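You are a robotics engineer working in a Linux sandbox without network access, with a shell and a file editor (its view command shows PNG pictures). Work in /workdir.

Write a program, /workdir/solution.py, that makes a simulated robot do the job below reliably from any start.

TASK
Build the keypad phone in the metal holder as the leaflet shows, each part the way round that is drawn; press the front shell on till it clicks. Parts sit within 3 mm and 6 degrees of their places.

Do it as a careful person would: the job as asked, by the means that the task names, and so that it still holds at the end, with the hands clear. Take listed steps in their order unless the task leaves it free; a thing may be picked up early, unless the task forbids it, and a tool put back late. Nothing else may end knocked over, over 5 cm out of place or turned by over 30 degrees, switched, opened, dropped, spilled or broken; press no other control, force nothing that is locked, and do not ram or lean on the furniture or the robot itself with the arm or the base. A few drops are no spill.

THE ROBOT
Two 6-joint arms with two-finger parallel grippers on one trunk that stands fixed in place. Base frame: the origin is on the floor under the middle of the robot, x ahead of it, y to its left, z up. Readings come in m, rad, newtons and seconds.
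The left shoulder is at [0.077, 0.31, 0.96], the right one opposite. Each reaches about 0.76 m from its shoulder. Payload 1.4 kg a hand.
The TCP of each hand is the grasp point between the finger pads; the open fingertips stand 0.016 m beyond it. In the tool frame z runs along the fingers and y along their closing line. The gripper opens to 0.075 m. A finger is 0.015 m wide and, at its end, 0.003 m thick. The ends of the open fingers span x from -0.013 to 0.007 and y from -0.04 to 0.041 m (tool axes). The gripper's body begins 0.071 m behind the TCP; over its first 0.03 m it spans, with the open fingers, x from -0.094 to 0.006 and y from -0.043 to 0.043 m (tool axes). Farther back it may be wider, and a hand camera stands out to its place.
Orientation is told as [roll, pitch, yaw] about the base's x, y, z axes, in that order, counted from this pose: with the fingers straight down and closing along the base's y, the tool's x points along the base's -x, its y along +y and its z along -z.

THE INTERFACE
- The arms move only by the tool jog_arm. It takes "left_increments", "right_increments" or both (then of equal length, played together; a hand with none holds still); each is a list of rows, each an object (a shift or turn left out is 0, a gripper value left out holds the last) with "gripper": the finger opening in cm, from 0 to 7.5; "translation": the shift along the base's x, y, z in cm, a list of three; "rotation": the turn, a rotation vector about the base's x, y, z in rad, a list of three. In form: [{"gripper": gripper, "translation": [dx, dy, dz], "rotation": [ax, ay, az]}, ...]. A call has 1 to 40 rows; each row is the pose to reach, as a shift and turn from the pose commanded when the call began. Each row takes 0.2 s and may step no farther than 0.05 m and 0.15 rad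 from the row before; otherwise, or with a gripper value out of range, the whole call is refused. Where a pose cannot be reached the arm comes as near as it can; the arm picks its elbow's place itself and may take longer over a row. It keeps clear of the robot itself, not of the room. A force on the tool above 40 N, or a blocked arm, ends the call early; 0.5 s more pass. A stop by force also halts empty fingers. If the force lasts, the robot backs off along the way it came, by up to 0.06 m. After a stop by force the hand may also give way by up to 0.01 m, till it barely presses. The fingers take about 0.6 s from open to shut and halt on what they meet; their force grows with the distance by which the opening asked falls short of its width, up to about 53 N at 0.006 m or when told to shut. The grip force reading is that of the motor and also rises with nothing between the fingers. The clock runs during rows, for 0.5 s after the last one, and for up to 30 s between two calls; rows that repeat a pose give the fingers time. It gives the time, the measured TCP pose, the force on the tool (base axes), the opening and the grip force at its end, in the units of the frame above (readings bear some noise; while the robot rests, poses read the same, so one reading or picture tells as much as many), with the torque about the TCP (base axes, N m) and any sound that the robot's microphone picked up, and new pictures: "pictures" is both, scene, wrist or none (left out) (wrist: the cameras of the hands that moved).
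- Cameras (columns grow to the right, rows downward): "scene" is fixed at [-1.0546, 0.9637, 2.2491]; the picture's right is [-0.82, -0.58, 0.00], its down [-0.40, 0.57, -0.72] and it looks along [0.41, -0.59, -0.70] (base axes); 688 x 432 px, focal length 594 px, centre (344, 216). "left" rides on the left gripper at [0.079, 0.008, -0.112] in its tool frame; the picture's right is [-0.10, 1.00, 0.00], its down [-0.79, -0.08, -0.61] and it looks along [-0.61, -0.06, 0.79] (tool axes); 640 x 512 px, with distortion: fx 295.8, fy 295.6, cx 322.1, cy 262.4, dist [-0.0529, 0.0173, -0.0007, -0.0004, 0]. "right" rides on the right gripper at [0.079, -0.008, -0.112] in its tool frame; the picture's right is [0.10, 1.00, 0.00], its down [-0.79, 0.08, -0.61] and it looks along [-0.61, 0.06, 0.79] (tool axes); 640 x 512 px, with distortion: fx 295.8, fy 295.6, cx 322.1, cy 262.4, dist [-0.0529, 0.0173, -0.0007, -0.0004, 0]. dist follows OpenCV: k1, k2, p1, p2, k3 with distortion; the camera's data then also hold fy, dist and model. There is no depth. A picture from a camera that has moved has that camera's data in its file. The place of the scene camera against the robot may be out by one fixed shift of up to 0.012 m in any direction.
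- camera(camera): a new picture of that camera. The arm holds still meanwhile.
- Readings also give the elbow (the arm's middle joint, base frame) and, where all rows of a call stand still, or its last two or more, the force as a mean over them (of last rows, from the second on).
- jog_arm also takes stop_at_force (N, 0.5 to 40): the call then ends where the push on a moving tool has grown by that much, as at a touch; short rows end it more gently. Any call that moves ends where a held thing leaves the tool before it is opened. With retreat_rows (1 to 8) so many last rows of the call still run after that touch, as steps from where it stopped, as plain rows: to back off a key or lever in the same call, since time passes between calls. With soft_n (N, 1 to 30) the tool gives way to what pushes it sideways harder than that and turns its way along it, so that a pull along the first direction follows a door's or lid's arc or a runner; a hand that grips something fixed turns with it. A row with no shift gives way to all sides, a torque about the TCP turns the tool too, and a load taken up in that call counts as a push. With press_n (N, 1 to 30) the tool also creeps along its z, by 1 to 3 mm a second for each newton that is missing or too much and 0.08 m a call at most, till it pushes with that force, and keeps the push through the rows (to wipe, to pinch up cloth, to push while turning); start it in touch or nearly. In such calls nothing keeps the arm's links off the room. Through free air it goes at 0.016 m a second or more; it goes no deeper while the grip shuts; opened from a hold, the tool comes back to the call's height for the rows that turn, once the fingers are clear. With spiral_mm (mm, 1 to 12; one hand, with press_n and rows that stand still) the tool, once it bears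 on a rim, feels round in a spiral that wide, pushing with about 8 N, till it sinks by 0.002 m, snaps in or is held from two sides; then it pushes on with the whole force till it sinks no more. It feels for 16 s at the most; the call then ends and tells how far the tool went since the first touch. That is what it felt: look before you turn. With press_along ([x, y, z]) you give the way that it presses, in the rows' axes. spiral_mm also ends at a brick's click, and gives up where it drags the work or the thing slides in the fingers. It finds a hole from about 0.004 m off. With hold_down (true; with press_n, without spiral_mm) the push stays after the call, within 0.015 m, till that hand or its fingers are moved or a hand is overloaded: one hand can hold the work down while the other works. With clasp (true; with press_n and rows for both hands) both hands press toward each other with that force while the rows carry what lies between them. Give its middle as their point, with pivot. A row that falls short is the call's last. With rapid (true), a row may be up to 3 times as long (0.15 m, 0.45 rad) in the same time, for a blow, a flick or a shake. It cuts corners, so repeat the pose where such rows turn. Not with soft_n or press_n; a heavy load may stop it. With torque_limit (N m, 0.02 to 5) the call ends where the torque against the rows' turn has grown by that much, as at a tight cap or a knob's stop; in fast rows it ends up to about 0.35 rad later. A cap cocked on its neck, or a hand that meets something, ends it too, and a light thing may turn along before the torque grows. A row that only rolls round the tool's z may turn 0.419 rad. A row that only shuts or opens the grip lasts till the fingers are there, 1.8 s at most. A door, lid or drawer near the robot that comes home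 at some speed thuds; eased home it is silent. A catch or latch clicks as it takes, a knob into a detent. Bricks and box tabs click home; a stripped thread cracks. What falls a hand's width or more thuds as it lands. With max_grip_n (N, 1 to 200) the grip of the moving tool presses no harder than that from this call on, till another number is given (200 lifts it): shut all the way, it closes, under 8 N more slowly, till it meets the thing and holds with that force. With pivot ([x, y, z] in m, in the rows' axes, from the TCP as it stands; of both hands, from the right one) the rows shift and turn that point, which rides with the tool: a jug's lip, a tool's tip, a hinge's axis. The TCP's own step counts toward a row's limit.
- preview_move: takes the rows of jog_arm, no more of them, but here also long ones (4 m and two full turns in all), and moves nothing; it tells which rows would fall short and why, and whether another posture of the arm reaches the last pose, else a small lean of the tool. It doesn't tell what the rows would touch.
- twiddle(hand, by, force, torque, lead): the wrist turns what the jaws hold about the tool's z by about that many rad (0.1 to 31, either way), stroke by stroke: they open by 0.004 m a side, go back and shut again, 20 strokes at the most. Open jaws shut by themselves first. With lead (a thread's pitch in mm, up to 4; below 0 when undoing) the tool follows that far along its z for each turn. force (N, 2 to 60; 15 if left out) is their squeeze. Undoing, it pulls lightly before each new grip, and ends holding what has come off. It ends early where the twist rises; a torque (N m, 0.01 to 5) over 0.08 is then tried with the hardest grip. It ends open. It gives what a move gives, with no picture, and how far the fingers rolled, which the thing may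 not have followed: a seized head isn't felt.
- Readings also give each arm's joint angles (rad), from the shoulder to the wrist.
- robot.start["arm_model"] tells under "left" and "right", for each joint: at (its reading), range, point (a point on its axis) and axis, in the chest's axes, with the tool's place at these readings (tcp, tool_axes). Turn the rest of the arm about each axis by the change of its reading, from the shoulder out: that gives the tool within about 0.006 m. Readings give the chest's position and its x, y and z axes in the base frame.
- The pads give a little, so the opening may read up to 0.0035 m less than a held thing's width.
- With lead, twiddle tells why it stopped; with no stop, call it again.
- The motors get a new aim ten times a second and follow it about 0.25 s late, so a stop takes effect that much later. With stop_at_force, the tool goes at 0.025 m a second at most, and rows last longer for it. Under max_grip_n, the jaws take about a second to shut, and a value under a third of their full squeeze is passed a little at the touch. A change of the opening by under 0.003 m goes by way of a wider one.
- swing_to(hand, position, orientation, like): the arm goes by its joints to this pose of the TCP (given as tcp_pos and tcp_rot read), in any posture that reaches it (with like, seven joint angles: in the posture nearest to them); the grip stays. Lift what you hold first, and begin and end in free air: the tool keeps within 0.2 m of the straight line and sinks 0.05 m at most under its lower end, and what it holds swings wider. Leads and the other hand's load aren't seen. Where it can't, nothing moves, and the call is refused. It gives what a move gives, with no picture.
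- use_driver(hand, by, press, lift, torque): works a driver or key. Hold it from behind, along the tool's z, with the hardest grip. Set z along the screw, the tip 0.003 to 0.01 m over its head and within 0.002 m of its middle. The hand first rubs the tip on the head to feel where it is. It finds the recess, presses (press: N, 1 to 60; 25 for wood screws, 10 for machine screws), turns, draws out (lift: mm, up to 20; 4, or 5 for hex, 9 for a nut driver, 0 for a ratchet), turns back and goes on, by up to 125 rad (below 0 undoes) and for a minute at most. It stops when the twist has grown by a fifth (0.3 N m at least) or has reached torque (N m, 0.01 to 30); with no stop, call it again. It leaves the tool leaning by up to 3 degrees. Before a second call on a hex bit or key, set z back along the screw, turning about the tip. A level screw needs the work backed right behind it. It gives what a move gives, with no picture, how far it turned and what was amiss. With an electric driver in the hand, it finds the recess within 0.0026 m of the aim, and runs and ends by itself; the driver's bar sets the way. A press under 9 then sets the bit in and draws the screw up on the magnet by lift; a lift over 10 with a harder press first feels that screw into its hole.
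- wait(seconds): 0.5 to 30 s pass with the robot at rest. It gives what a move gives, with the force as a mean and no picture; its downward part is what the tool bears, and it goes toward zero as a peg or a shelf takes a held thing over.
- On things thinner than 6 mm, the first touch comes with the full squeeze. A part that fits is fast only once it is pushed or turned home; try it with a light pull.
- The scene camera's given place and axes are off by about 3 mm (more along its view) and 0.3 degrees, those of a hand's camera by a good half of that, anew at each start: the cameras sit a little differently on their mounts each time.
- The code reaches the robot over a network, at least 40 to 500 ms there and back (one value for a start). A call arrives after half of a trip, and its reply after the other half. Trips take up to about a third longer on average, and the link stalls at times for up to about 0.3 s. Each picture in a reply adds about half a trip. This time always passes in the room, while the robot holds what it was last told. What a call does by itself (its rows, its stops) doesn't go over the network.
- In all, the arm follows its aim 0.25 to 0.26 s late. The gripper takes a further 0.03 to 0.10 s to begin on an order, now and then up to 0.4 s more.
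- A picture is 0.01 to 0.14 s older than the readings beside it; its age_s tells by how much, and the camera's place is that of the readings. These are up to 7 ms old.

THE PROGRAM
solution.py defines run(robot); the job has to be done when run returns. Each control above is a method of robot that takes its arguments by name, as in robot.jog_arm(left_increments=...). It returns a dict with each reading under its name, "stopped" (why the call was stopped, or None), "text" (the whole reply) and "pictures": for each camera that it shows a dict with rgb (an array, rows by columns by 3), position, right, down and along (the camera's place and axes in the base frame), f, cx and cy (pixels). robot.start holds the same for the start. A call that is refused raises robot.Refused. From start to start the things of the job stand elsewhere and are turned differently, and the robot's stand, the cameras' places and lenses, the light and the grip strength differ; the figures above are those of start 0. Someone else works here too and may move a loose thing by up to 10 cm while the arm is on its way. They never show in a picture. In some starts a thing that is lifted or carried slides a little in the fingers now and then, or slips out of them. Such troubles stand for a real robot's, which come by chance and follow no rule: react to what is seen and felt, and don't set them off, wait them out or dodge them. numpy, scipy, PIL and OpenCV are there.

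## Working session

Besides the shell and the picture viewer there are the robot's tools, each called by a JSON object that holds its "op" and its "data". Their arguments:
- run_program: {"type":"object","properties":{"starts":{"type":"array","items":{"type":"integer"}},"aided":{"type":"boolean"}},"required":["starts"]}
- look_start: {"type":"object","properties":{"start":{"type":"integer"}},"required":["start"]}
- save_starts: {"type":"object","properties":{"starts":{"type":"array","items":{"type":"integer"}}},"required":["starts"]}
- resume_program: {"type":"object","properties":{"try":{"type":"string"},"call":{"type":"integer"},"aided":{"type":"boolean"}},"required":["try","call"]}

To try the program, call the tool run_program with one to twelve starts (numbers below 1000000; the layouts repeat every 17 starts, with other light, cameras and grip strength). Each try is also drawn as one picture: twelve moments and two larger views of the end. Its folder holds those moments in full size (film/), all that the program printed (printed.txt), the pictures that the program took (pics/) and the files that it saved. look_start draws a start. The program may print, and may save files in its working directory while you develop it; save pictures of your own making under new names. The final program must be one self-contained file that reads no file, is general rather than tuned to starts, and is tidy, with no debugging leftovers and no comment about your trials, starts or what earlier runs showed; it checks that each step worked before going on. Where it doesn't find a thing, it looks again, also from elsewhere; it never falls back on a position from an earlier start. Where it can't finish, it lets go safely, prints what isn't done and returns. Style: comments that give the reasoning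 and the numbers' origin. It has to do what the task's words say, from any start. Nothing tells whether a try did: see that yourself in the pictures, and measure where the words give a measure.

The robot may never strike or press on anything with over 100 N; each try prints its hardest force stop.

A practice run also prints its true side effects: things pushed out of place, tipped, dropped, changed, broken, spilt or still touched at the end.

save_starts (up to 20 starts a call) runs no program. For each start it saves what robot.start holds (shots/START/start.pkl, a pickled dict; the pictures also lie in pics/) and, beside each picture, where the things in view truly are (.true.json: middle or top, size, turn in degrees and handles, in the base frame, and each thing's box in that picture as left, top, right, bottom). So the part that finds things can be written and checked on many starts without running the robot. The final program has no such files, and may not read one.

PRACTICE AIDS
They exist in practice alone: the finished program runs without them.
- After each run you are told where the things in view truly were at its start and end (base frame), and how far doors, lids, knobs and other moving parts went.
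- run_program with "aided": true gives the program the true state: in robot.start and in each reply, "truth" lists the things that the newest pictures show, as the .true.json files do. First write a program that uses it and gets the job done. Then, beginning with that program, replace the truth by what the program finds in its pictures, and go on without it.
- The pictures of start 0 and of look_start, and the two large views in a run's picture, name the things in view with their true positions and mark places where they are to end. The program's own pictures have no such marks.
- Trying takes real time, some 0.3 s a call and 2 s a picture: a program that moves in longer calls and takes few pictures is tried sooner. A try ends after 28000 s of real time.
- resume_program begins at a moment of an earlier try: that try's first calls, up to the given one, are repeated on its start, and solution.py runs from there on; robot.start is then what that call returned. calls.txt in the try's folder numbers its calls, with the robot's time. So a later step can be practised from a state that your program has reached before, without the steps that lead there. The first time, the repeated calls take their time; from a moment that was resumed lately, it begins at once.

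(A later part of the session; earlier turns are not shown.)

```bash
cd /workdir; sed -n 311,620p src/g_job.py
```

```text
        arm, goal = self.reach(mapped(world.pose(part), point), FINGERTIP)
        if arm is None:
            raise Setback(f'the {part.name} is out of reach')
        hold = inv(world.pose(part)) @ goal
        for height in (40, 10, 4, 4, 4, 4):
            self.go(arm, raised(world.pose(part) @ hold, height), 0)
            if not part.installed:       # the phone stays put, and the holder shows where it is
                self.confirm(part)
            miss = mapped(inv(world.pose(part)) @ arm.tool()[0], FINGERTIP) - point
            self.note('over', miss)  #D
            if height == 4 and norm(miss[:2]) < 2:
                break
        arm.sink(miss[2] + depth)
        self.note('PRESS', depth, arm.clicked, arm.reply[arm.side + '_ft_force'])  #D
        arm.follow(arm.rise(35), look=True)
        return arm

    def loosen(self, part, under):
        """A part that lies across another may be wedged on its ribs. A light tap on the lower one can free it."""
        world, over = self.world, inv(self.world.pose(part)) @ self.world.pose(under)

        def clearance(point):
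            return (np.abs(mapped(over, point)[:2]) - part.shape.size[:2] / 2).max()

        # These points are over the stand, so the lower part does not tip.
        point = max((np.array([0, share, 1]) * under.shape.size for share in (-0.27, 0.27)), key=clearance)
        if clearance(point) > 14:        # room for the fingers
            arm = self.press(under, point, PUSH)
            world.kalman.loosen(part.estimate, spread(1, 2, 4, 1))
            world.kalman.loosen(under.estimate, spread(0.5, 0.5, 2, 0.5))
            self.look(arm)
            self.view(world.pose(part)[:3, 3], 65, arm)
            self.confirm(part)
            self.note('TAPPED', twist(inv(world.pose(under)) @ world.pose(part)))  #D

    def offsets(self, part, base, place):
        """Where the corners of the part's underside are, from their places."""
        corners = part.shape.corners
        return mapped(inv(self.world.pose(base) @ place) @ self.world.pose(part), corners) - corners

    def miss(self, part, move):
        """How far the held part's worst corner is aside of its place, and how high the part is."""
        self.confirm_held(part)
        slide = twist(move.grip.pose @ part.estimate.value)
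        if move.seating and (norm(slide[:3]) > 5 or norm(slide[3:]) > 12 * DEGREE):
            raise Setback(f'the {part.name} has slid in the fingers')
        offsets = self.offsets(part, move.base, move.place)
        self.note('at', offsets.mean(0), norm(offsets[:, :2], axis=1).max().round(2), np.sqrt(np.diag(self.world.kalman.doubt(self.world.relative(self.world.locate(move.base), part)[1]))[:3]), move.arm.reply[move.arm.side + '_ft_force'])  #D
        return norm(offsets[:, :2], axis=1).max(), offsets[:, 2].mean()

    def carry(self, part, move, height):
        """Brings the held part to a height over its place."""
        self.go(move.arm, raised(self.world.pose(move.base) @ move.place @ inv(part.estimate.value), height))
        return self.miss(part, move)

    def touch_down(self, part, move):
        """Brings the held part down on a stand or a pad.

        One picture cannot tell a small part's distance from the camera; the
        height of what it touches does.
        """
        self.carry(part, move, 15)
        for attempt in range(8):
            aside, height = self.carry(part, move, 3)
            # A stand is 0.7 times as wide as its part; a pad is wider than it.
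            tolerance = 4 if move.base in self.parts else (0.15 + 0.01 * attempt) * min(*part.shape.size[:2], 15) + 0.3
            if aside < tolerance:
                move.arm.sink(height + PUSH + 1)
                self.look(move.arm)
                self.confirm_held(part)
                heights = self.offsets(part, move.base, move.place)[:, 2]
                self.note('TOUCH', heights, move.arm.reply[move.arm.side + '_ft_force'])  #D
                # Its lowest corner touches; as the arm is soft, a tilted part is turned half way back.
                self.world.pin(part, move.base, raised(move.place, np.ptp(heights) / 4), spread(50, 0.15, 50, 50))
                self.is_gauged = True
                if self.miss(part, move)[0] < 1.3 * tolerance:
                    return
        raise Setback(f'the {part.name} does not come down where it should')

    def insert(self, part, move):
        """Sets the held part into its seat. Each try begins above the guides."""
        arm, world = move.arm, self.world

        def is_down(limit):
            world.kalman.loosen(move.base.estimate, spread(0.08, 0.01, 0.01, 0.05))     # it has play too
            self.look(arm)
            if part is self.front and self.has_clicked():
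                return True
            aside, height = self.miss(part, move)
            return height < limit and aside < 1

        hover, has_risen = part.entry + 1.5, False
        if not part.pad:
            self.carry(part, move, hover + 16)
            self.carry(part, move, hover + 4)
        for attempt in range(12):
            if part.pad and not self.is_gauged:
                self.touch_down(part, move.onto(*part.pad))
                self.note('tips', mapped(inv(part.estimate.value), FINGERTIP)[2].round(2), move.grip.tip)  #D
                # Fingertips that reach this far down would land on the pocket's walls.
                if mapped(inv(part.estimate.value), FINGERTIP)[2] < part.entry - 1.7:
                    self.release(part, GAPS[1])
                    raise Setback(f'the {part.name} sits too deep in the fingers')
                self.carry(part, move, hover + 5)
            aside, height = self.carry(part, move, hover)
            if not part.fit and not has_risen:       # if it has slid, that may show against another ground
                has_risen = True
                self.carry(part, move, hover + 16)
                continue
            # Play and chamfer take up 1.3 mm; half of that is left for the way down.
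            if aside > 0.6 + 0.06 * attempt or (part.pad and not self.is_gauged):
                continue
            arm.sink(height + (2 * PUSH if part is self.front else PUSH))
            self.note('sunk')  #D
            if is_down(1.0):
                return
            seat = world.pose(move.base) @ move.place
            offset = seat[:3, :3] @ self.offsets(part, move.base, move.place).mean(0)
            if norm(offset[:2]) < 1.8:
                arm.rub(-np.r_[offset[:2], 2])
                self.note('rubbed')  #D
                # Below the chamfer, what holds it up is the fingertips: it will drop the rest.
                if is_down(np.clip(part.entry - 1.3, 1, 3)):
                    return
        raise Setback(f'the {part.name} does not go into its place')

    def release(self, part, gap):
        """Opens the fingers by a gap and draws them straight up."""
        arm = part.hand
        self.world.hand_over(part, None)
        arm.grip(arm.opening + 0.5 + 2 * gap)        # the pads had given by 0.5 mm
        self.world.kalman.loosen(part.estimate, spread(0.5, 0.6, 2, 1.5))
        arm.follow(arm.rise(25), look=True)
        self.look(arm)

    def seat_near(self, part):
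        """Of the seats that are the same to a part, the one it is nearest to; and its corners' offsets."""
        pairs = [(seat, self.offsets(part, part.parent, seat)) for seat in part.seats]
        return min(pairs, key=lambda pair: norm(pair[1]))

    def check_seat(self, part):
        """Looks at a part that was put in from more nearly above: one view cannot tell high from near."""
        world = self.world
        self.view(world.pose(part)[:3, 3], 45, world.arm, ahead=30)
        self.confirm(part)
        below = [other for other in self.parts if other.installed]
        if part in (self.rear, self.front):      # the first part has none under it, and the last hides them
            below.append(self.holder)
        if not any(other.fit for other in below):
            raise Setback(f'the {part.parent.name} is not to be seen under the {part.name}')
        seat, offsets = self.seat_near(part)
        if offsets[:, 2].max() < -0.5:       # it cannot be under its seat, so it is nearer than it seems
            world.pin(part, part.parent, seat, spread(50, 0.2, 50, 50))
            seat, offsets = self.seat_near(part)
        self.note('SEAT', part.name, offsets.mean(0), norm(offsets[:, :2], axis=1).max().round(2), offsets[:, 2])  #D
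        # A part that hangs on a guide is nearly that high there; the front shell may still ride on
        # its catches. What comes out alike again and again is a bias of the pictures, so the limits
        # grow, though not to the 3 mm that the task allows.
        slack = 0.3 * min(part.checks, 3)
        part.checks += 1
        height = 1.45 if part.shape.is_small or part.entry < 3 else 1.85
        if (norm(offsets[:, :2], axis=1).max() > 1.6 + slack
                or offsets[:, 2].max() > (3.5 if part is self.front else height + slack)):
            return False
        # From here on it is a landmark for its base, within the pocket's play.
        size = norm(part.shape.size[:2])
        world.kalman.loosen(part.estimate, spread(0.1, 0.2, 20 / size, 10 / size))
        world.pin(part, part.parent, seat, spread(0.3, 2 if part is self.front else 0.2, 15 / size, 40 / size))
        return True

    def way_back(self, part):
        """The move that lays the held part down again: on its pad, where it lay, or from the phone onto its stand."""
        if part.pad:
            return self.hold.onto(*part.pad) if self.hold.seating else self.hold
        arm, grip, gap = self.hold.arm, self.hold.grip, self.hold.gaps[0]
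        place = inv(self.world.pose(self.holder)) @ self.taken_from
        mat, home = part.home
        if mat.known and part is not self.rear and (np.abs(place[:2, 3]) < self.rear.shape.size[:2] / 2).all():
            places = [home @ flat(yaw=quarter * math.pi / 2) for quarter in range(4)]
            for move in Planner(self.world, part).moves(self.taken_from, mat, places, False):
                if move.arm is arm and move.grip is grip:
                    return move
        return Move(arm, grip, (gap, gap), self.holder, place, False, 0)

    def recover(self, part):
        """After a setback: what is still held is laid down again, and the hand goes up."""
        arm = part.hand or self.world.arm
        if self.holds(part):
            back = self.way_back(part)
            with contextlib.suppress(Setback, Stopped):
                self.touch_down(part, back)
                return self.release(part, back.gaps[1])
            # Failing that, the tool goes to where it would be with the part as it was taken.
            with contextlib.suppress(Stopped):
                for height in (15, 5, 1) if self.holds(part) else ():
                    self.go(arm, raised(self.world.pose(back.base) @ back.place @ back.grip.pose, height))
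        if part.hand:
            self.release(part, 2.5)
        elif arm.reading[2, 3] < TRANSIT:
            arm.follow(arm.rise(25), look=True)
            self.look(arm)

    def advance(self, part):
        """Takes a part one move further: onto a stand for a new grip, or into its seat."""
        if part is self.rear and self.caught:
            under = self.caught[-1]
            if len(self.caught) > 1:
                raise Failure(f'the {part.name} is jammed in the {under.name}, and is left rather than forced')
            self.find(under, self.world.pose(under)[:3, 3])
        if under := self.lying_under(part):
            self.loosen(part, under)
        move = Planner(self.world, part).plan(self.lying(part), self.is_clear)
        if move is None:
            part.known = False
            raise Setback(f'no grip on the {part.name} takes it to its seat')
        self.note('PLAN', part.name, move.arm.side, 'lean', round(move.grip.lean / DEGREE), 'tip', move.grip.tip, 'width', move.grip.width, 'gaps', move.gaps, 'to', move.base.name, round(yaw_of(move.place) / DEGREE), 'yaw', round(move.arm.chain.heading(self.lying(part) @ move.grip.pose)[1] / DEGREE), 'cost', round(move.cost, 1))  #D
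        move.grip.cost += 0.7        # should this fail, other grips get their turn
        self.pick(part, move)
        if move.seating:
            self.insert(part, move)
        else:
            self.touch_down(part, move)
        self.release(part, move.gaps[1])

    def square_motor(self):
        """The motor is round. On its stand it counts as square to the mat, and elsewhere to the phone."""
        world, motor = self.world, self.motor
        mat, home = motor.home
        on_stand = mat.known and norm((world.pose(mat) @ home - world.pose(motor))[:2, 3]) < 10
        world.turn(motor, yaw_of(inv(world.pose(motor)) @ world.pose(mat if on_stand else motor.parent)))
        motor.is_newly_found = False

    def has_clicked(self):
        return any(arm.clicked for arm in self.world.arms)

    def install(self, part):
        """Looks, moves the part and looks again, until it is seen to sit in its seat."""
        for arm in self.world.arms:
            arm.clicked = False
        for _ in range(14):
            try:
                mat, home = part.home
                self.find(part, self.world.pose(part)[:3, 3] if part.estimate.value[2, 3] else
                          (self.world.pose(mat) @ home)[:3, 3])
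                if part is self.motor and part.is_newly_found:
                    self.square_motor()
                # A front shell that has clicked must not be lifted: the whole phone would come along.
                is_caught = part is self.front and self.has_clicked()
                if is_caught or np.abs(self.seat_near(part)[1]).max() < 4:
                    if self.check_seat(part) or is_caught:
                        part.installed = True
                        return
                    print(f'Trying again: the {part.name} is not down in its seat.')
                self.advance(part)
            except (Setback, Stopped) as setback:
                print(f'Trying again: {setback}.')
                self.setbacks = getattr(self, 'setbacks', 0) + 1  #D
                if self.setbacks > LIMIT: raise Failure('too many setbacks')  #D
                with contextlib.suppress(Stopped):
                    self.recover(part)
        raise Failure(f'the {part.name} could not be fitted')

    def snap(self):
        """Unless it clicked when it was pushed on, presses the front shell with the shut fingertips."""
        world, front = self.world, self.front
        for depth in (12, 22, 32):       # each mm gives 0.5 to 1 N
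            if not self.has_clicked():
                with contextlib.suppress(Stopped):
                    arm = self.press(front, BAR, depth)
                    world.kalman.loosen(front.estimate, spread(0.3, 1.5, 1, 0.3))
                    self.look(arm)
                self.note('after', twist(inv(world.pose(front.parent) @ front.seats[0]) @ world.pose(front)))  #D
        if not self.has_clicked():
            raise Failure('the front shell does not click')

    def withdraw(self):
        """Lays down what is still held and takes the hands away."""
        steps = [functools.partial(self.recover, part) for part in self.parts if part.hand]
        for step in steps + [functools.partial(self.park, arm) for arm in self.busy]:
            try:
                step()
            except (Failure, self.robot.Refused) as failure:
                print(f'While withdrawing: {failure}.')


def run(robot):
    """Builds the phone; if that fails, it tells what is left to do. The hands end empty and clear."""
    job = Job(robot)
    job = restore(job)  #D
    if job.holder.known: job.survey = lambda: None  #D
    try:
        job.survey()
        for part in job.parts:
            if part.installed: continue  #D
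            checkpoint(job, part.name)  #D
            job.install(part)
        checkpoint(job, 'press')  #D
        job.snap()
        print('The phone is built, and its front shell has clicked on.')
    except (Failure, robot.Refused, np.linalg.LinAlgError) as failure:
        undone = [f'fitting the {part.name}' for part in job.parts if not part.installed]
        print(f'Giving up: {failure}. Not done: {", ".join(undone + ["pressing the front shell on"])}.')
    finally:
        job.withdraw()
```

```bash
cd /workdir; cat src/d_arm.py
```

```text
# --------------------------------------------------------------------------
# One Kalman filter for all poses and for the arms' errors.
# --------------------------------------------------------------------------

class Estimate:
    """A pose or a list of numbers, and its slot in the filter."""

    def __init__(self, value, slot):
        self.value, self.slot = value, slot

    def nudge(self, change):
        self.value = self.value @ motion(change) if self.value.ndim == 2 else self.value + change


class Filter:
    def __init__(self):
        self.covariance = np.zeros((0, 0))
        self.estimates = []

    def add(self, value, covariance):
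        size = len(self.covariance)
        estimate = Estimate(value, slice(size, size + len(covariance)))
        self.covariance = np.pad(self.covariance, (0, len(covariance)))
        self.loosen(estimate, covariance)
        self.estimates.append(estimate)
        return estimate

    def rows(self, estimate, block=np.eye(6)):
        rows = np.zeros((len(block), len(self.covariance)))
        rows[:, estimate.slot] = block
        return rows

    def doubt(self, rows):
        return rows @ self.covariance @ rows.T

    def loosen(self, estimate, covariance):
        self.covariance[estimate.slot, estimate.slot] += covariance

    def recast(self, estimate, value, rows):
        """Gives the estimate a new value whose error follows from the old errors by rows."""
        estimate.value = value
        self.covariance[estimate.slot] = rows @ self.covariance
        self.covariance[:, estimate.slot] = self.covariance @ rows.T

    def reset(self, estimate, value, covariance):
        self.recast(estimate, value, 0 * self.rows(estimate))
        self.loosen(estimate, covariance)

    def update(self, predict, measured, weights, pull):
        """Takes in normal equations for a twist from a measured pose.

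        predict() gives that pose as the estimates have it, and its rows.
        """
        total = np.zeros(len(self.covariance))
        for _ in range(3):
            pose, rows = predict()
            gain = self.covariance @ rows.T @ inv(np.eye(6) + weights @ self.doubt(rows))
            change = gain @ (pull + weights @ (twist(inv(pose) @ measured) + rows @ total)) - total
            total += change
            for estimate in self.estimates:
                estimate.nudge(change[estimate.slot])
        self.covariance -= gain @ weights @ rows @ self.covariance
        self.covariance = (self.covariance + self.covariance.T) / 2


# --------------------------------------------------------------------------
# The arms.
# --------------------------------------------------------------------------

FINGERS_DOWN = np.diag([-1.0, 1.0, -1.0, 1.0])
TRANSIT = 812.0          # TCP height at which a held part clears all things by 15 mm
# Friction holds a joint until its command is this far off (rad, from moving each
# joint to and fro). It lands to some 0.6 mm only if it always comes from the same
# side, so every move ends with a glide down, in which each joint first backs off
# by twice its dead band and its backlash.
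DEAD_BAND = np.array([0.0025, 0.009, 0.002, 0.005, 0.004, 0.0035])
BACK_OFF = np.array([0.014, 0.026, 0.010, 0.015, 0.014, 0.012])
GLIDE = 15.0             # as commanded; the dead bands take about half of it
EASING = (1, 0.72, 0.5, 0.32, 0.19, 0.1, 0.04, 0.01, 0)
# The readings are off by joint offsets, by bending under the arm's weight and by
# offsets of the shoulder and of the tool, which has most of the 2 to 6 degrees.
ARM_ERRORS = np.diag([0.012] * 9 + [4] * 3 + [0.006] * 3 + [5] * 3 + [0.05] * 3) ** 2
# What the smooth error model leaves unexplained: a part that changes over some
# 60 mm of way, and the backlash, which is new after every move.
WARP = spread(0.8, 0.8, 0.2, 0.2)
WOBBLE = spread(0.4, 0.35, 0.07, 0.07)


class Stopped(Failure):
    """A move was not made, or ended early."""


class Chain:
    """Kinematics from the robot's own arm model."""

    def __init__(self, start, side):
        model, moving = start['arm_model'][side], [0, 1, 3, 4, 5, 6]
        chest = np.array(start['chest position'])
        self.mirror = 1 if side == 'right' else -1
        self.at, self.limits, self.axes = (np.array(model[key])[moving] for key in ('at', 'range', 'axis'))
        self.axes /= norm(self.axes, axis=1, keepdims=True)
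        self.points = 1000 * (np.array(model['point'])[moving] + chest)
        self.tool = flat(*1000 * (model['tcp'] + chest))
        self.tool[:3, :3] = Rotation.from_matrix(np.transpose(model['tool_axes'])).as_matrix()
        self.wrist = mapped(inv(self.tool), self.points[3])
        self.span = norm(np.diff(self.points[1:4], axis=0), axis=1).sum()

    def forward(self, joints):
        """The tool's pose, and its twist for a turn of each joint."""
        pose, points, axes = np.eye(4), [], []
        for point, axis, angle in zip(self.points, self.axes, joints - self.at):
            points.append(mapped(pose, point))
            axes.append(pose[:3, :3] @ axis)
            turn = motion(np.r_[0, 0, 0, axis * angle])
            turn[:3, 3] = point - turn[:3, :3] @ point
            pose = pose @ turn
        pose = pose @ self.tool
        shifts = np.cross(axes, pose[:3, 3] - np.array(points))
        return pose, np.hstack([shifts @ pose[:3, :3], np.array(axes) @ pose[:3, :3]]).T

    def heading(self, pose):
        """Bearing of the arm, and the hand's yaw counted on from it without a jump."""
        outward = mapped(pose, self.wrist) - self.points[0]
        bearing = math.atan2(outward[1], outward[0])
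        return bearing, bearing + math.remainder(math.atan2(-pose[0, 1], pose[1, 1]) - bearing, math.tau)

    def inverse(self, pose):
        """Joint angles for a pose with the fingers downward; None if it is out of reach."""
        bearing, yaw = self.heading(pose)
        if abs(yaw - bearing) > 2.3 or norm(mapped(pose, self.wrist) - self.points[1]) > self.span + 45:
            return None
        joints = np.array([self.mirror * bearing, 0.6, 1.4, 0.9, 1.57, self.mirror * (bearing - yaw)])
        for _ in range(16):
            reached, rates = self.forward(joints)
            error = twist(inv(reached) @ pose)
            if np.abs(error).max() < 1e-4:
                return joints
            step = np.linalg.solve(rates.T @ rates + 1e-7 * np.eye(6), rates.T @ error)
            joints += step * min(1, 0.5 / np.abs(step).max())
            if joints[2] < 0.03:
                break
        return None

    def slack(self, joints):
        """How far the nearest joint is from its limit."""
        if joints is None:
            return -1.0
        return min((joints - self.limits[:, 0]).min(), (self.limits[:, 1] - joints).min())


class Arm:
    def __init__(self, robot, side, kalman):
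        self.robot, self.side, self.kalman = robot, side, kalman
        self.chain = Chain(robot.start, side)
        self.reading = self.read(robot.start)
        self.opening = 1000 * robot.start[side + '_grip_width']
        self.command = self.reading
        self.sag = np.zeros(6)       # command less reading in the middle of the dead bands
        self.landings = 0
        self.reply = robot.start
        self.clicked = False         # whether a catch was heard during a move
        self.errors = kalman.add(np.zeros(len(ARM_ERRORS)), ARM_ERRORS)
        self.warp, self.wobble = kalman.add(np.zeros(6), WARP), kalman.add(np.zeros(6), WOBBLE)
        data = robot.start['pictures'][side]
        camera = flat(*1000 * np.array(data['position']))
        camera[:3, :3] = Rotation.from_matrix(np.c_[data['right'], data['down'], data['along']]).as_matrix()
        self.mount = kalman.add(inv(self.reading) @ camera, spread(2, 2, 0.2, 0.2))     # as the maker tells
        self.effects = self.error_effects(self.reading)

    def read(self, reply):
        pose = flat(*1000 * np.array(reply[self.side + '_tcp_pos']))
        pose[:3, :3] = Rotation.from_euler('xyz', reply[self.side + '_tcp_rot']).as_matrix()
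        return pose @ FINGERS_DOWN

    def joints(self, pose):
        joints = self.chain.inverse(pose)
        if joints is None:
            raise Stopped(f'the {self.side} arm cannot reach')
        return joints

    def error_effects(self, pose):
        """Twist of the tool for each of the arm's errors."""
        rates = self.chain.forward(self.joints(pose))[1]
        levers = (pose[:3, :3] @ rates[:3, 1:4])[2] / 400     # weight's lever about the pitch joints
        shoulder = adjoint(inv(pose) @ flat(*self.chain.points[0]))
        return np.hstack([rates, rates[:, 1:4] * levers, shoulder, np.eye(6)])

    def tool(self):
        """Where the tool truly is, and the filter's rows for that."""
        rows = self.kalman.rows
        pose = self.reading @ motion(self.effects @ self.errors.value + self.warp.value + self.wobble.value)
        return pose, rows(self.errors, self.effects) + rows(self.warp) + rows(self.wobble)

    def camera(self):
        pose, rows = self.tool()
        return pose @ self.mount.value, adjoint(inv(self.mount.value)) @ rows + self.kalman.rows(self.mount)

    def memory(self, pose):
        """The share of the warp that stays on the way to a reading."""
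        way = twist(inv(self.reading) @ pose)
        return math.exp(-((norm(way[:3]) + 100 * norm(way[3:]) + 5) / 60) ** 2)

    def rough_reading(self, goal):
        """The reading at a goal, with the errors taken to be the same as here."""
        return goal @ inv(motion(self.effects @ self.errors.value))

    def reading_for(self, goal):
        """What will be read when the tool truly is at the goal."""
        pose = self.rough_reading(goal)
        error = self.error_effects(pose) @ self.errors.value + self.memory(pose) * self.warp.value
        return goal @ inv(motion(error))

    def row(self, pose):
        return {'translation': ((pose - self.command)[:3, 3] / 10).tolist(),
                'rotation': twist(pose @ inv(self.command))[3:].tolist()}

    def is_clear(self, goal):
        """Asks the robot whether the hand keeps clear of its body at and above a goal."""
        if self.chain.inverse(self.rough_reading(goal)) is None:
            return False
        reading = self.reading_for(goal)
        path = self.line(self.command, raised(reading, 55), coarse=4)
        path.append(flat(-6, 0, -6) @ reading)       # commands lie that far from readings
        reply = self.robot.preview_move(**{self.side + '_increments': list(map(self.row, path))})
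        return 'every row is in reach' in reply['text']

    def follow(self, path, opening=None, look=False, wobble=2.0, **options):
        """Sends a list of commanded poses, one a row. Wobble is a multiple of a landing's."""
        while path:
            # A call has 40 rows at most, and its rotation vectors must not flip at pi.
            rows = list(itertools.takewhile(lambda row: norm(row['rotation']) < 2.5, map(self.row, path[:40])))
            if opening is not None:
                rows = [dict(row, gripper=float(np.clip(opening / 10, 0, 7.5))) for row in rows]
            end, path = path[len(rows) - 1], path[len(rows):]
            if look and not path:
                options['pictures'] = 'wrist'
            self.reply = self.robot.jog_arm(**{self.side + '_increments': rows}, **options)
            self.clicked |= 'snap' in self.reply['text'] or 'click' in self.reply['text']
            reading = self.read(self.reply)
            keep = self.memory(reading)
            self.kalman.recast(self.warp, keep * self.warp.value, keep * self.kalman.rows(self.warp))
            self.kalman.loosen(self.warp, (1 - keep ** 2) * WARP)
            if wobble:
                self.kalman.reset(self.wobble, np.zeros(6), wobble ** 2 * WOBBLE)
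            self.reading, self.effects = reading, self.error_effects(reading)
            self.opening = 1000 * self.reply[self.side + '_grip_width']
            self.command = end
            if self.reply['stopped'] or 'out of reach' in self.reply['text']:
                self.command, self.landings = self.biased(reading, np.zeros(6)), 0
                raise Stopped(self.reply['stopped'] or f'the {self.side} arm fell short')

    def biased(self, reading, sides):
        """The command that leaves the arm at a reading, its joints coming from these sides."""
        return self.chain.forward(self.joints(reading) + self.sag + sides * DEAD_BAND)[0]

    def sinking(self, pose):
        """Joint turns for each mm straight down."""
        rates = self.chain.forward(self.joints(pose))[1]
        return np.linalg.solve(rates, np.r_[-pose[2, :3], 0, 0, 0])

    def line(self, start, end, stride=26.0, coarse=1):
        """Rows from pose to pose that start and end softly and keep a held part level."""
        swing = self.chain.heading(end)[1] - self.chain.heading(start)[1]
        rest = twist(inv(start) @ flat(yaw=-swing) @ end)[3:]
        way = end[:3, 3] - start[:3, 3]
        # The fastest row is 1.5 times the mean, and must stay under 50 mm and 0.15 rad.
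        count = math.ceil(max(norm(way) / stride, (abs(swing) + norm(rest)) / 0.09, 1) / coarse)
        path = []
        for k in np.arange(1, count + 1) / count:
            share = k * k * (3 - 2 * k)
            pose = flat(yaw=share * swing) @ start @ motion(np.r_[0, 0, 0, share * rest])
            pose[:3, 3] = start[:3, 3] + share * way
            path.append(pose)
        return path

    def rise(self, height):
        """Rows straight up. The first takes up the dead bands, or the tool would swerve."""
        sinking = self.sinking(self.reading)
        start = self.biased(self.reading, -np.sign(sinking) * (np.abs(sinking) > 1e-4))
        first = min(height, 12.0)
        path = [start] + self.line(start, raised(start, first), 4)
        top = raised(start, height)
        if self.joints(self.reading)[2] < 0.6:       # a stretched arm gets higher only if it draws in
            top[:2, 3] += (self.chain.points[0] - top[:3, 3])[:2] * (height - first) / 1500
        return path + (self.line(path[-1], top) if height > first else [])

    def go(self, goal, opening=None, look=True):
        """Brings the tool truly to the goal: by the transit height if it is far."""
        reading = self.reading_for(goal)
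        sinking = self.sinking(reading)
        # The joints that going down does not move get fixed sides.
        sides = np.where(np.abs(sinking) > 1e-4, np.sign(sinking), [1, 1, 1, 1, -1, 1])
        joints = self.joints(reading) + self.sag + sides * DEAD_BAND
        aside = sides * np.maximum(0, BACK_OFF - GLIDE * np.abs(sinking))     # is made up early
        glide = [self.chain.forward(joints - share * GLIDE * sinking - share ** 2 * aside)[0] for share in EASING]
        way = reading - self.reading
        far = norm(way[:2, 3]) > 20 or norm(way[:3, :3]) > 0.35
        lift = TRANSIT - self.reading[2, 3] if far else min(way[2, 3] + GLIDE / 2, 25)
        path = self.rise(lift) if lift > 1 else [self.command]
        if far:
            path += self.line(path[-1], raised(glide[0], max(0, TRANSIT - GLIDE / 2 - reading[2, 3])))
        self.follow(path + self.line(path[-1], glide[0]) + glide, opening, look, wobble=1)
        if self.reply[self.side + '_ft_force'][2] > 6:       # N; friction reads under 4 upward, so it is blocked
            return
        # How far the command was ahead tells the sag: a mean over the last few landings hereabouts.
        self.landings = min(3, 1 + self.landings * math.exp(-norm(way[:, 3]) / 40 - 3 * norm(way[:3, :3])))
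        ahead = joints - self.joints(self.reading) - sides * DEAD_BAND
        sag = np.clip(ahead, -0.04, 0.04)
        self.sag += (sag - self.sag) / self.landings
        # More than that is no sag: the robot has shifted its command, as it does at a stop.
        self.command = self.chain.forward(joints - ahead + sag)[0]

    def sink(self, depth):
        """Goes on straight down after go(), with no joint turning back, and looks."""
        self.follow([raised(self.command, depth * (share - 1)) for share in EASING[1:]], look=True)

    def rub(self, shift):
        """Shifts the command while circling it, which frees a part that sticks on a chamfer."""
        self.follow([flat(*shift * min(1, k / 6)) @ flat(yaw=k) @ flat(2.5 * math.sin(math.pi * k / 16))
                     @ flat(yaw=-k) @ self.command for k in range(1, 17)], look=True)

    def grip(self, opening, **options):
        """Works the fingers.

        Their shaking lets the arm creep toward its command, so that is first
        taken half way back. All the way, and a stretched arm would jump up.
        """
        rest = self.command @ motion(0.55 * twist(inv(self.command) @ self.biased(self.reading, np.zeros(6))))
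        self.follow(self.line(self.command, rest, 3), wobble=0)
        self.follow([rest] * 2, opening, wobble=0, **options)
```

```bash
cd /workdir; cat src/e_world.py dev/addon.py; cat dev/pics.py dev/calls.py
```

```text
# --------------------------------------------------------------------------
# What is where.
# --------------------------------------------------------------------------

class Thing:
    def __init__(self, name, shape, height=STAND, lying=(6, 2)):
        self.name, self.shape = name, shape
        self.height = height         # where its underside is expected,
        self.lying = lying           # and how sure that and its levelness are (mm, degrees)
        self.estimate = None         # its pose in the room, or in the hand that holds it
        self.known = self.is_newly_found = False
        self.hand = None
        self.fit = None              # the fit that confirmed it in the last picture


class World:
    def __init__(self, robot, things):
        self.kalman = Filter()
        self.arms = [Arm(robot, side, self.kalman) for side in ('left', 'right')]
        self.things = things
        for thing in things:
            thing.estimate = self.kalman.add(np.eye(4), np.eye(6))
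        self.arm = self.picture = None       # the newest picture, and whose it is

    def locate(self, thing):
        pose, rows = thing.estimate.value, self.kalman.rows(thing.estimate)
        if thing.hand is None:
            return pose, rows
        tool, tool_rows = thing.hand.tool()
        return tool @ pose, rows + adjoint(inv(pose)) @ tool_rows

    def pose(self, thing):
        return self.locate(thing)[0]

    def relative(self, base, thing):
        """A thing's pose and rows in the axes of a (pose, rows) pair."""
        pose, rows = self.locate(thing)
        pose = inv(base[0]) @ pose
        return pose, rows - adjoint(inv(pose)) @ base[1]

    def hand_over(self, thing, hand):
        """From now on the thing moves with this hand; with None, it stays where it is."""
        self.kalman.recast(thing.estimate, *(self.relative(hand.tool(), thing) if hand else self.locate(thing)))
        thing.hand = hand

    def turn(self, thing, yaw):
        """Counts a thing's axes as turned, where it looks the same so."""
        self.kalman.recast(thing.estimate, thing.estimate.value @ flat(yaw=yaw),
                           adjoint(flat(yaw=-yaw)) @ self.kalman.rows(thing.estimate))

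    def centre(self, part, grip):
        """Closing fingers push a part into their middle and turn it flat against them."""
        into_part = adjoint(inv(part.estimate.value))
        self.kalman.loosen(part.estimate, into_part @ np.diag([0.5, 3, 0.4, 0.05, 0.015, 0.1]) ** 2 @ into_part.T)
        squeeze = into_part @ np.diag([50, 0.15, 50, 0.015, 1, 0.008]) ** 2 @ into_part.T
        self.kalman.update(lambda: (part.estimate.value, self.kalman.rows(part.estimate)),
                           inv(grip), inv(squeeze), np.zeros(6))

    def pin(self, thing, base, place, play):
        """Takes in that a thing is at a place on a base, within a play (a covariance)."""
        self.kalman.update(lambda: self.relative(self.locate(base), thing), place, inv(play), np.zeros(6))

    def neighbours(self, pose, distance, but):
        return [thing for thing in self.things if thing.known and thing is not but and
                norm((self.pose(thing) - pose)[:2, 3]) < distance + norm(thing.shape.size[:2]) / 2]

    def visibility(self, thing, pose, alone=False):
        """A function that tells which of the thing's edge points the newest picture shows."""
        camera, shape = self.arm.camera()[0], thing.shape
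        screens = [(gripper_solids(self.arm.opening), self.arm.mount.value, 1.5), (BEAM, camera, 1.5)]
        for other in () if alone else self.neighbours(camera @ pose, norm(shape.size[:2]) / 2 + 50, thing):
            screens.append((other.shape.solids, inv(self.pose(other)) @ camera, 0.4))

        def visible(pose):
            points = mapped(pose, shape.points)
            shown = shape.facing(inv(pose)[:3, 3]) & self.picture.covers(points)
            points *= 1 - 2 / norm(points, axis=1, keepdims=True)    # clear of what it lies on
            for solids, frame, margin in screens:
                shown[shown] = ~hidden(solids, frame[:3, 3], mapped(frame, points[shown]), margin)
            return np.flatnonzero(shown)
        return visible

    def fit_floor(self, shape, pose):
        """The errors of a fit that no number of edge points averages away."""
        distance, size = norm(pose[:3, 3]), norm(shape.size[:2])
        blur = 0.25 * distance / self.picture.focal[0]
        ray = pose[:3, 3] @ pose[:3, :3] / distance
        floor = np.diag([blur] * 3 + [2.5 * blur / size] * 3) ** 2
        # A small thing's size in the picture errs alike every time, so it tells little of its distance.
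        floor[:3, :3] += np.outer(ray, ray) * ((1.5 + (45 / size) ** 2) * blur * distance / size) ** 2
        return floor

    def take_in(self, fit, shape, predict):
        soften = inv(np.eye(6) + fit.weights @ self.fit_floor(shape, fit.pose))
        self.kalman.update(predict, fit.pose, soften @ fit.weights, soften @ fit.pull)

    def fit_known(self, thing, leeway=0):
        """A known thing's fit where it is expected, or None."""
        expected, rows = self.relative(self.arm.camera(), thing)
        if norm(expected[:3, 3]) > 330 + thing.shape.size[1]:
            return None
        doubt = self.kalman.doubt(rows) + leeway
        held = thing.hand is not None        # then it lies in the fingers' shadow
        fit = self.picture.fit(thing.shape, expected, doubt + self.fit_floor(thing.shape, expected),
                               self.visibility(thing, expected), lenient=held)
        if not fit or len(fit.found) < 10 or fit.cost > 25:
            return None
        # The fewer edges there are to check, the more of them must be found.
        if fit.share < (0.35 if held else 0.45 if len(fit.found) > 80 else 0.58):
            return None
        # Sought more than some 9 mm around, a few edges may fit anything.
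        return fit if np.trace(doubt[:2, :2]) < 2 * 3 ** 2 or self.plausible(thing, fit) else None

    def track(self, thing, leeway=0, least=0):
        """Confirms a known thing; with leeway (a covariance), also if it has moved that much."""
        fit = self.fit_known(thing, leeway)
        if not fit or fit.share < least:
            return False
        self.kalman.loosen(thing.estimate, leeway)
        self.take_in(fit, thing.shape, lambda: self.relative(self.arm.camera(), thing))
        thing.fit = fit
        return True

    def retrace(self, thing, leeways, least=0):
        """Confirms a thing with that leeway which gives the best fit."""
        fits = [(fit.merit, k) for k, leeway in enumerate(leeways) if (fit := self.fit_known(thing, leeway))]
        return bool(fits) and self.track(thing, leeways[max(fits)[1]], least)

    def agree(self, fits, a, b):
        """Whether two things' fits lie to each other as their estimates do."""
        pose, rows = self.relative(self.locate(a), b)
        doubt = self.kalman.doubt(rows)
        for thing, carry in ((a, adjoint(inv(pose))), (b, np.eye(6))):
            fit = fits[thing]
            blur = inv(fit.weights + inv(spread(30, 30, 10, 10))) + self.fit_floor(thing.shape, fit.pose)
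            doubt = doubt + carry @ blur @ carry.T
        error = twist(inv(fits[a].pose @ pose) @ fits[b].pose)
        return error @ inv(doubt) @ error < 30       # chance exceeds this once in 25000 with six unknowns

    def track_all(self):
        """Gives how many of the large things in view are confirmed, less how many are not."""
        things = [thing for thing in self.things if thing.known and thing.hand in (None, self.arm)]
        fits = {thing: fit for thing in things if (fit := self.fit_known(thing))}
        # The first fit pins the camera down for the others. A thing that was moved
        # would mislead, so it is the clearest of those that most others agree with.
        ranks = {a: (sum(self.agree(fits, a, b) for b in fits), fits[a].merit) for a in fits}
        balance = 0
        for thing in sorted(things, key=lambda thing: ranks.get(thing, (0, 0)), reverse=True):
            pose = self.relative(self.arm.camera(), thing)[0]
            if self.track(thing):
                balance += not thing.shape.is_small
            elif norm(pose[:3, 3]) < 300 and len(self.visibility(thing, pose)(pose)) > 80:
                balance -= not thing.shape.is_small
        return balance

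    def look(self, arm):
        """Takes in the picture that came with the arm's last move."""
        self.arm, self.picture = arm, Picture(arm.reply['pictures'][arm.side])
        for thing in self.things:
            thing.fit = None
        if self.track_all() < -1:        # then it is the arm that is misjudged
            print('RECAL', arm.robot.n)  #D
            for thing in self.things:
                thing.fit = None
            self.kalman.loosen(arm.errors, ARM_ERRORS / 2)
            self.track_all()

    def calibrate(self):
        """The open fingers in the picture tell how the camera sits on the hand."""
        mount, shape = self.arm.mount, fingers_shape(self.arm.opening)

        def predict():
            return inv(mount.value), -adjoint(mount.value) @ self.kalman.rows(mount)
        expected, rows = predict()
        doubt = self.kalman.doubt(rows) + self.fit_floor(shape, expected)
        fit = self.picture.fit(shape, expected, doubt, lambda pose: np.arange(len(shape.points)))
        if fit and fit.share > 0.7:
            self.take_in(fit, shape, predict)

    def plausible(self, thing, fit):
        """Whether a fit is good enough to take for the thing, found anew."""
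        shape = thing.shape
        facing = shape.facing(inv(fit.pose)[:3, 3])
        facing, found = (np.bincount(shape.group[which], minlength=len(shape.groups)) for which in (facing, fit.found))
        needed = np.minimum(10, 0.3 * facing)

        def colours(points):
            return sample(self.picture.log, self.picture.project(mapped(fit.pose, points)))

        def colour(points):
            return np.median(colours(points), 0)

        if thing.name == 'holder':       # with its strip covered, a bare other end tells the way round
            turned = fit.pose @ flat(yaw=math.pi)
            in_view = (shape.group[self.visibility(thing, turned)(turned)] == 1).mean() > 0.1
            if in_view and np.abs(np.diff(colours(np.array([(x, 73, 0) for x in range(-22, 23, 4)])))).max() < 0.3:
                needed[1:] = 0, 16
        if (min(fit.shares.values()) < 0.4 or (found < needed).any()
                or len(fit.shown) < min(90, 0.55 * facing.sum()) or fit.cost > 20):
            return False
        if shape.is_small:
            # Any clutter gives so short an outline some edges: the mark and the colour must fit too.
            marks = fit.shown[shape.group[fit.shown] == 1]
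            around, within = (colour(shape.points[marks] + out * shape.outward[marks]) for out in (1, -1.4))
            if thing.name == 'motor' and np.diff(within - around).min() < 0.08:
                return False             # its mark is blue, unlike the holder's screws
            return fit.share + fit.shares.get('mark', 0) > 1.45 and norm(np.diff(around) + shape.tint) < 0.3
        if thing.name == 'keypad':       # the mended phone has the same keys in a green shell
            if colour(np.array([(x, y, 4) for x in (-22.5, 22.5) for y in range(-20, 21, 5)])) @ CUES['green'] > 0.2:
                return False
        return fit.share > 0.68

    def seek(self, thing, within=lambda pose: True):
        """Searches the whole of the newest picture for a thing."""
        camera, camera_rows = self.arm.camera()
        shape, picture = thing.shape, self.picture
        blocked = np.zeros(picture.rgb.shape[:2], np.float32)
        for side in (-1, 1):
            finger = np.r_[FINGER_POINTS, [(x, y, -60) for x in (9, -60) for y in (0, 26)]]
            finger = (finger + [0, self.arm.opening / 2, 0]) * [1, side, 1]
            pixels = picture.project(mapped(inv(self.arm.mount.value), finger))
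            cv2.fillConvexPoly(blocked, cv2.convexHull(pixels.astype(np.int32)), 1)
        blocked = cv2.dilate(blocked, np.ones((7, 7)))
        prior = spread(15, *thing.lying, 15)
        best = None
        for pose in filter(within, picture.proposals(shape, camera, thing.height, blocked)):
            fits = []
            # An outline looks the same either way round, so both ways compete.
            for yaw in (0, math.pi) if shape.turns == 1 else (0,):
                expected = inv(camera) @ pose @ flat(yaw=yaw)
                unsure = self.kalman.doubt(adjoint(inv(expected)) @ camera_rows)
                # The proposal is where the picture shows the thing, whatever its distance.
                ray = expected[:3, 3] @ expected[:3, :3] / norm(expected[:3, 3])
                scope = spread(0.4 + norm(shape.size) / 80, 0.1, thing.lying[1] / 2, 3)
                scope[:3, :3] += np.outer(ray, ray) * (thing.lying[0] ** 2 + unsure[2, 2]) / 2
                scope[3:5, 3:5] += unsure[3:5, 3:5]
                # A small part may lie higher than expected, on what would otherwise hide it.
                visible = self.visibility(thing, expected, alone=shape.is_small)
                fits.append(picture.fit(shape, expected, prior + unsure, visible, scope))
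            fit = max(filter(None, fits), key=lambda fit: fit.merit, default=None)
            # Of a part that the picture's border or a finger cuts, a corner would fit several ways round.
            whole = fit and (shape.size[0] > 80 or len(self.visibility(thing, fit.pose, alone=True)(fit.pose))
                             > 0.85 * shape.facing(inv(fit.pose)[:3, 3]).sum())
            if whole and self.plausible(thing, fit) and (best is None or fit.merit > best.merit):
                best = fit
            if best and best.share > 0.85 and len(best.found) > 90:
                break
        if best is None:
            return False
        found = camera @ best.pose
        self.kalman.reset(thing.estimate, flat(*found[:2, 3], thing.height, yaw_of(found)), prior)
        thing.known = thing.is_newly_found = True
        thing.hand, thing.fit = None, best
        self.take_in(best, shape, lambda: self.relative(self.arm.camera(), thing))
        return True




# ---- development only ----
import pickle, sys, time, traceback, glob, os
RESUME = None
LIMIT = 12
def checkpoint(job, name):
    w = job.world
    if not isinstance(job.robot, Recorder): return
    start = dict(job.robot.start); start['pictures'] = {h: {a: b for a, b in p.items() if a != 'rgb'} for h, p in start['pictures'].items()}
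    state = dict(start=start, n=job.robot.n, cov=w.kalman.covariance, values=[e.value for e in w.kalman.estimates], busy=[a.side for a in job.busy], arm=w.arm.side,
                 things={t.name: (t.known, getattr(t, 'installed', False)) for t in w.things},
                 arms=[{k: getattr(a, k) for k in ('reading', 'opening', 'command', 'sag', 'effects', 'landings')} for a in w.arms], time=w.arm.reply['time'])
    pickle.dump(state, open(f'cp_{name.replace(" ", "_")}.pkl', 'wb'))
    print(f'CP {name} call {job.robot.n}')
def load_state(robot, file):
    s = pickle.load(open(file, 'rb')); now = robot.__dict__.get('now', robot.start); robot.start = s['start']; job = Job(robot); w = job.world
    w.kalman.covariance = s['cov']
    for e, v in zip(w.kalman.estimates, s['values']): e.value = v
    for t in w.things: t.known, t.installed = s['things'][t.name]
    for a, d in zip(w.arms, s['arms']): a.__dict__.update(d); a.reply = dict(a.reply, time=s['time'])
    job.busy = [a for a in w.arms if a.side in s['busy']]; w.arm = [a for a in w.arms if a.side == s['arm']][0]; robot.n = s['n']
    job.motor.is_newly_found = not job.motor.installed
    if 'time' in now: print('resumed', now['time'], s['time'], (w.arm.read(now) - w.arm.reading)[:3, 3].round(2))
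    return job
def restore(job):
    return load_state(job.robot, RESUME) if RESUME else job
class Recorder:
    def __init__(s, robot):
        s.robot = robot; s.start = robot.start; s.Refused = robot.Refused; s.n = 0; s.f = open('log.pkl', 'wb'); s.dump('start', {}, robot.start)
    def dump(s, name, k, r):
        r = dict(r); r['pictures'] = {h: {a: b for a, b in p.items() if a != 'rgb'} for h, p in r.get('pictures', {}).items()}
        pickle.dump((s.n, name, k, r, time.time()), s.f); s.f.flush()
    def __getattr__(s, name):
        def call(**k):
            r = getattr(s.robot, name)(**k); s.n += 1; s.dump(name, k, r); return r
        return call
_look = World.look
def _collect(w, arm):
    _look(w, arm)
    if isinstance(arm.robot, Recorder):
        with open('col.pkl', 'ab') as f:
            pickle.dump(dict(n=arm.robot.n, side=arm.side, data={k: v for k, v in arm.reply['pictures'][arm.side].items() if k != 'rgb'}, cam=arm.camera()[0], mount=arm.mount.value, opening=arm.opening,
                things={t.name: (w.pose(t), t.hand is not None, getattr(t, 'installed', False), t.fit.share if t.fit else 0) for t in w.things if t.known}), f)
World.look = _collect
_run = run
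def run(robot):
    t = time.time(); out = sys.stdout
    rec = Recorder(robot)
    if RESUME: rec.now, rec.start = rec.start, pickle.load(open(RESUME, 'rb'))['start']
    class Tee:
        def __init__(s): s.f = open('notes.txt', 'w'); s.skip = False
        def write(s, text):
            s.f.write(text); s.f.flush()
            if (text.startswith('[') and text.endswith(('l]', 'r]'))) or text.startswith('CP '): s.skip = True
            if not s.skip: out.write(text)
            if text.endswith('\n'): s.skip = False
        def flush(s): pass
    sys.stdout = Tee()
    try: _run(rec)
    except Exception: print(traceback.format_exc()[-700:])
    finally: sys.stdout = out
    print('real seconds', round(time.time() - t))
"""pics.py RUN n1,n2 [x0,y0,x1,y1 scale cols]"""
from replay import *
r=Replay(sys.argv[1]); ims=[]; box=list(map(int,sys.argv[3].split(','))) if len(sys.argv)>3 else [0,0,640,512]; k=float(sys.argv[4]) if len(sys.argv)>4 else 1
for n in map(int,sys.argv[2].split(',')):
    for h in('left','right','scene'):
        if (n,h) in r.files:
            im=cv2.imread(r.files[n,h])[box[1]:box[3],box[0]:box[2],::-1]; im=cv2.resize(im,None,fx=k,fy=k,interpolation=cv2.INTER_CUBIC); cv2.putText(im,str(n),(5,20),0,.7,(255,255,255),2); ims.append(im)
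save('/tmp/a.png',tile(ims,int(sys.argv[5]) if len(sys.argv)>5 else 3))
import sys, pickle, glob, numpy as np
np.set_printoptions(precision=3, suppress=True, linewidth=220)
run=glob.glob(f'/workdir/runs/{sys.argv[1]}*')[0]; a,b=int(sys.argv[2]),int(sys.argv[3])
f=open(run+'/log.pkl','rb')
while True:
    try: n,name,k,r,t=pickle.load(f)
    except EOFError: break
    if a<=n<=b:
        side=[s for s in('left','right') if s+'_increments' in k]; s=side[0] if side else 'left'
        rows=k.get(s+'_increments',[])
        print(n,name,s,len(rows), np.array(rows[-1]['translation']) if rows else '', np.array(rows[-1]['rotation']) if rows else '', rows[-1].get('gripper') if rows else '', '->', r.get(s+'_tcp_pos'), r.get(s+'_tcp_rot'), r.get(s+'_joint angles'), r.get('stopped'))
        if len(sys.argv)>4: print('   ', r['text'][:int(sys.argv[4])].replace('\n',' | '))
```

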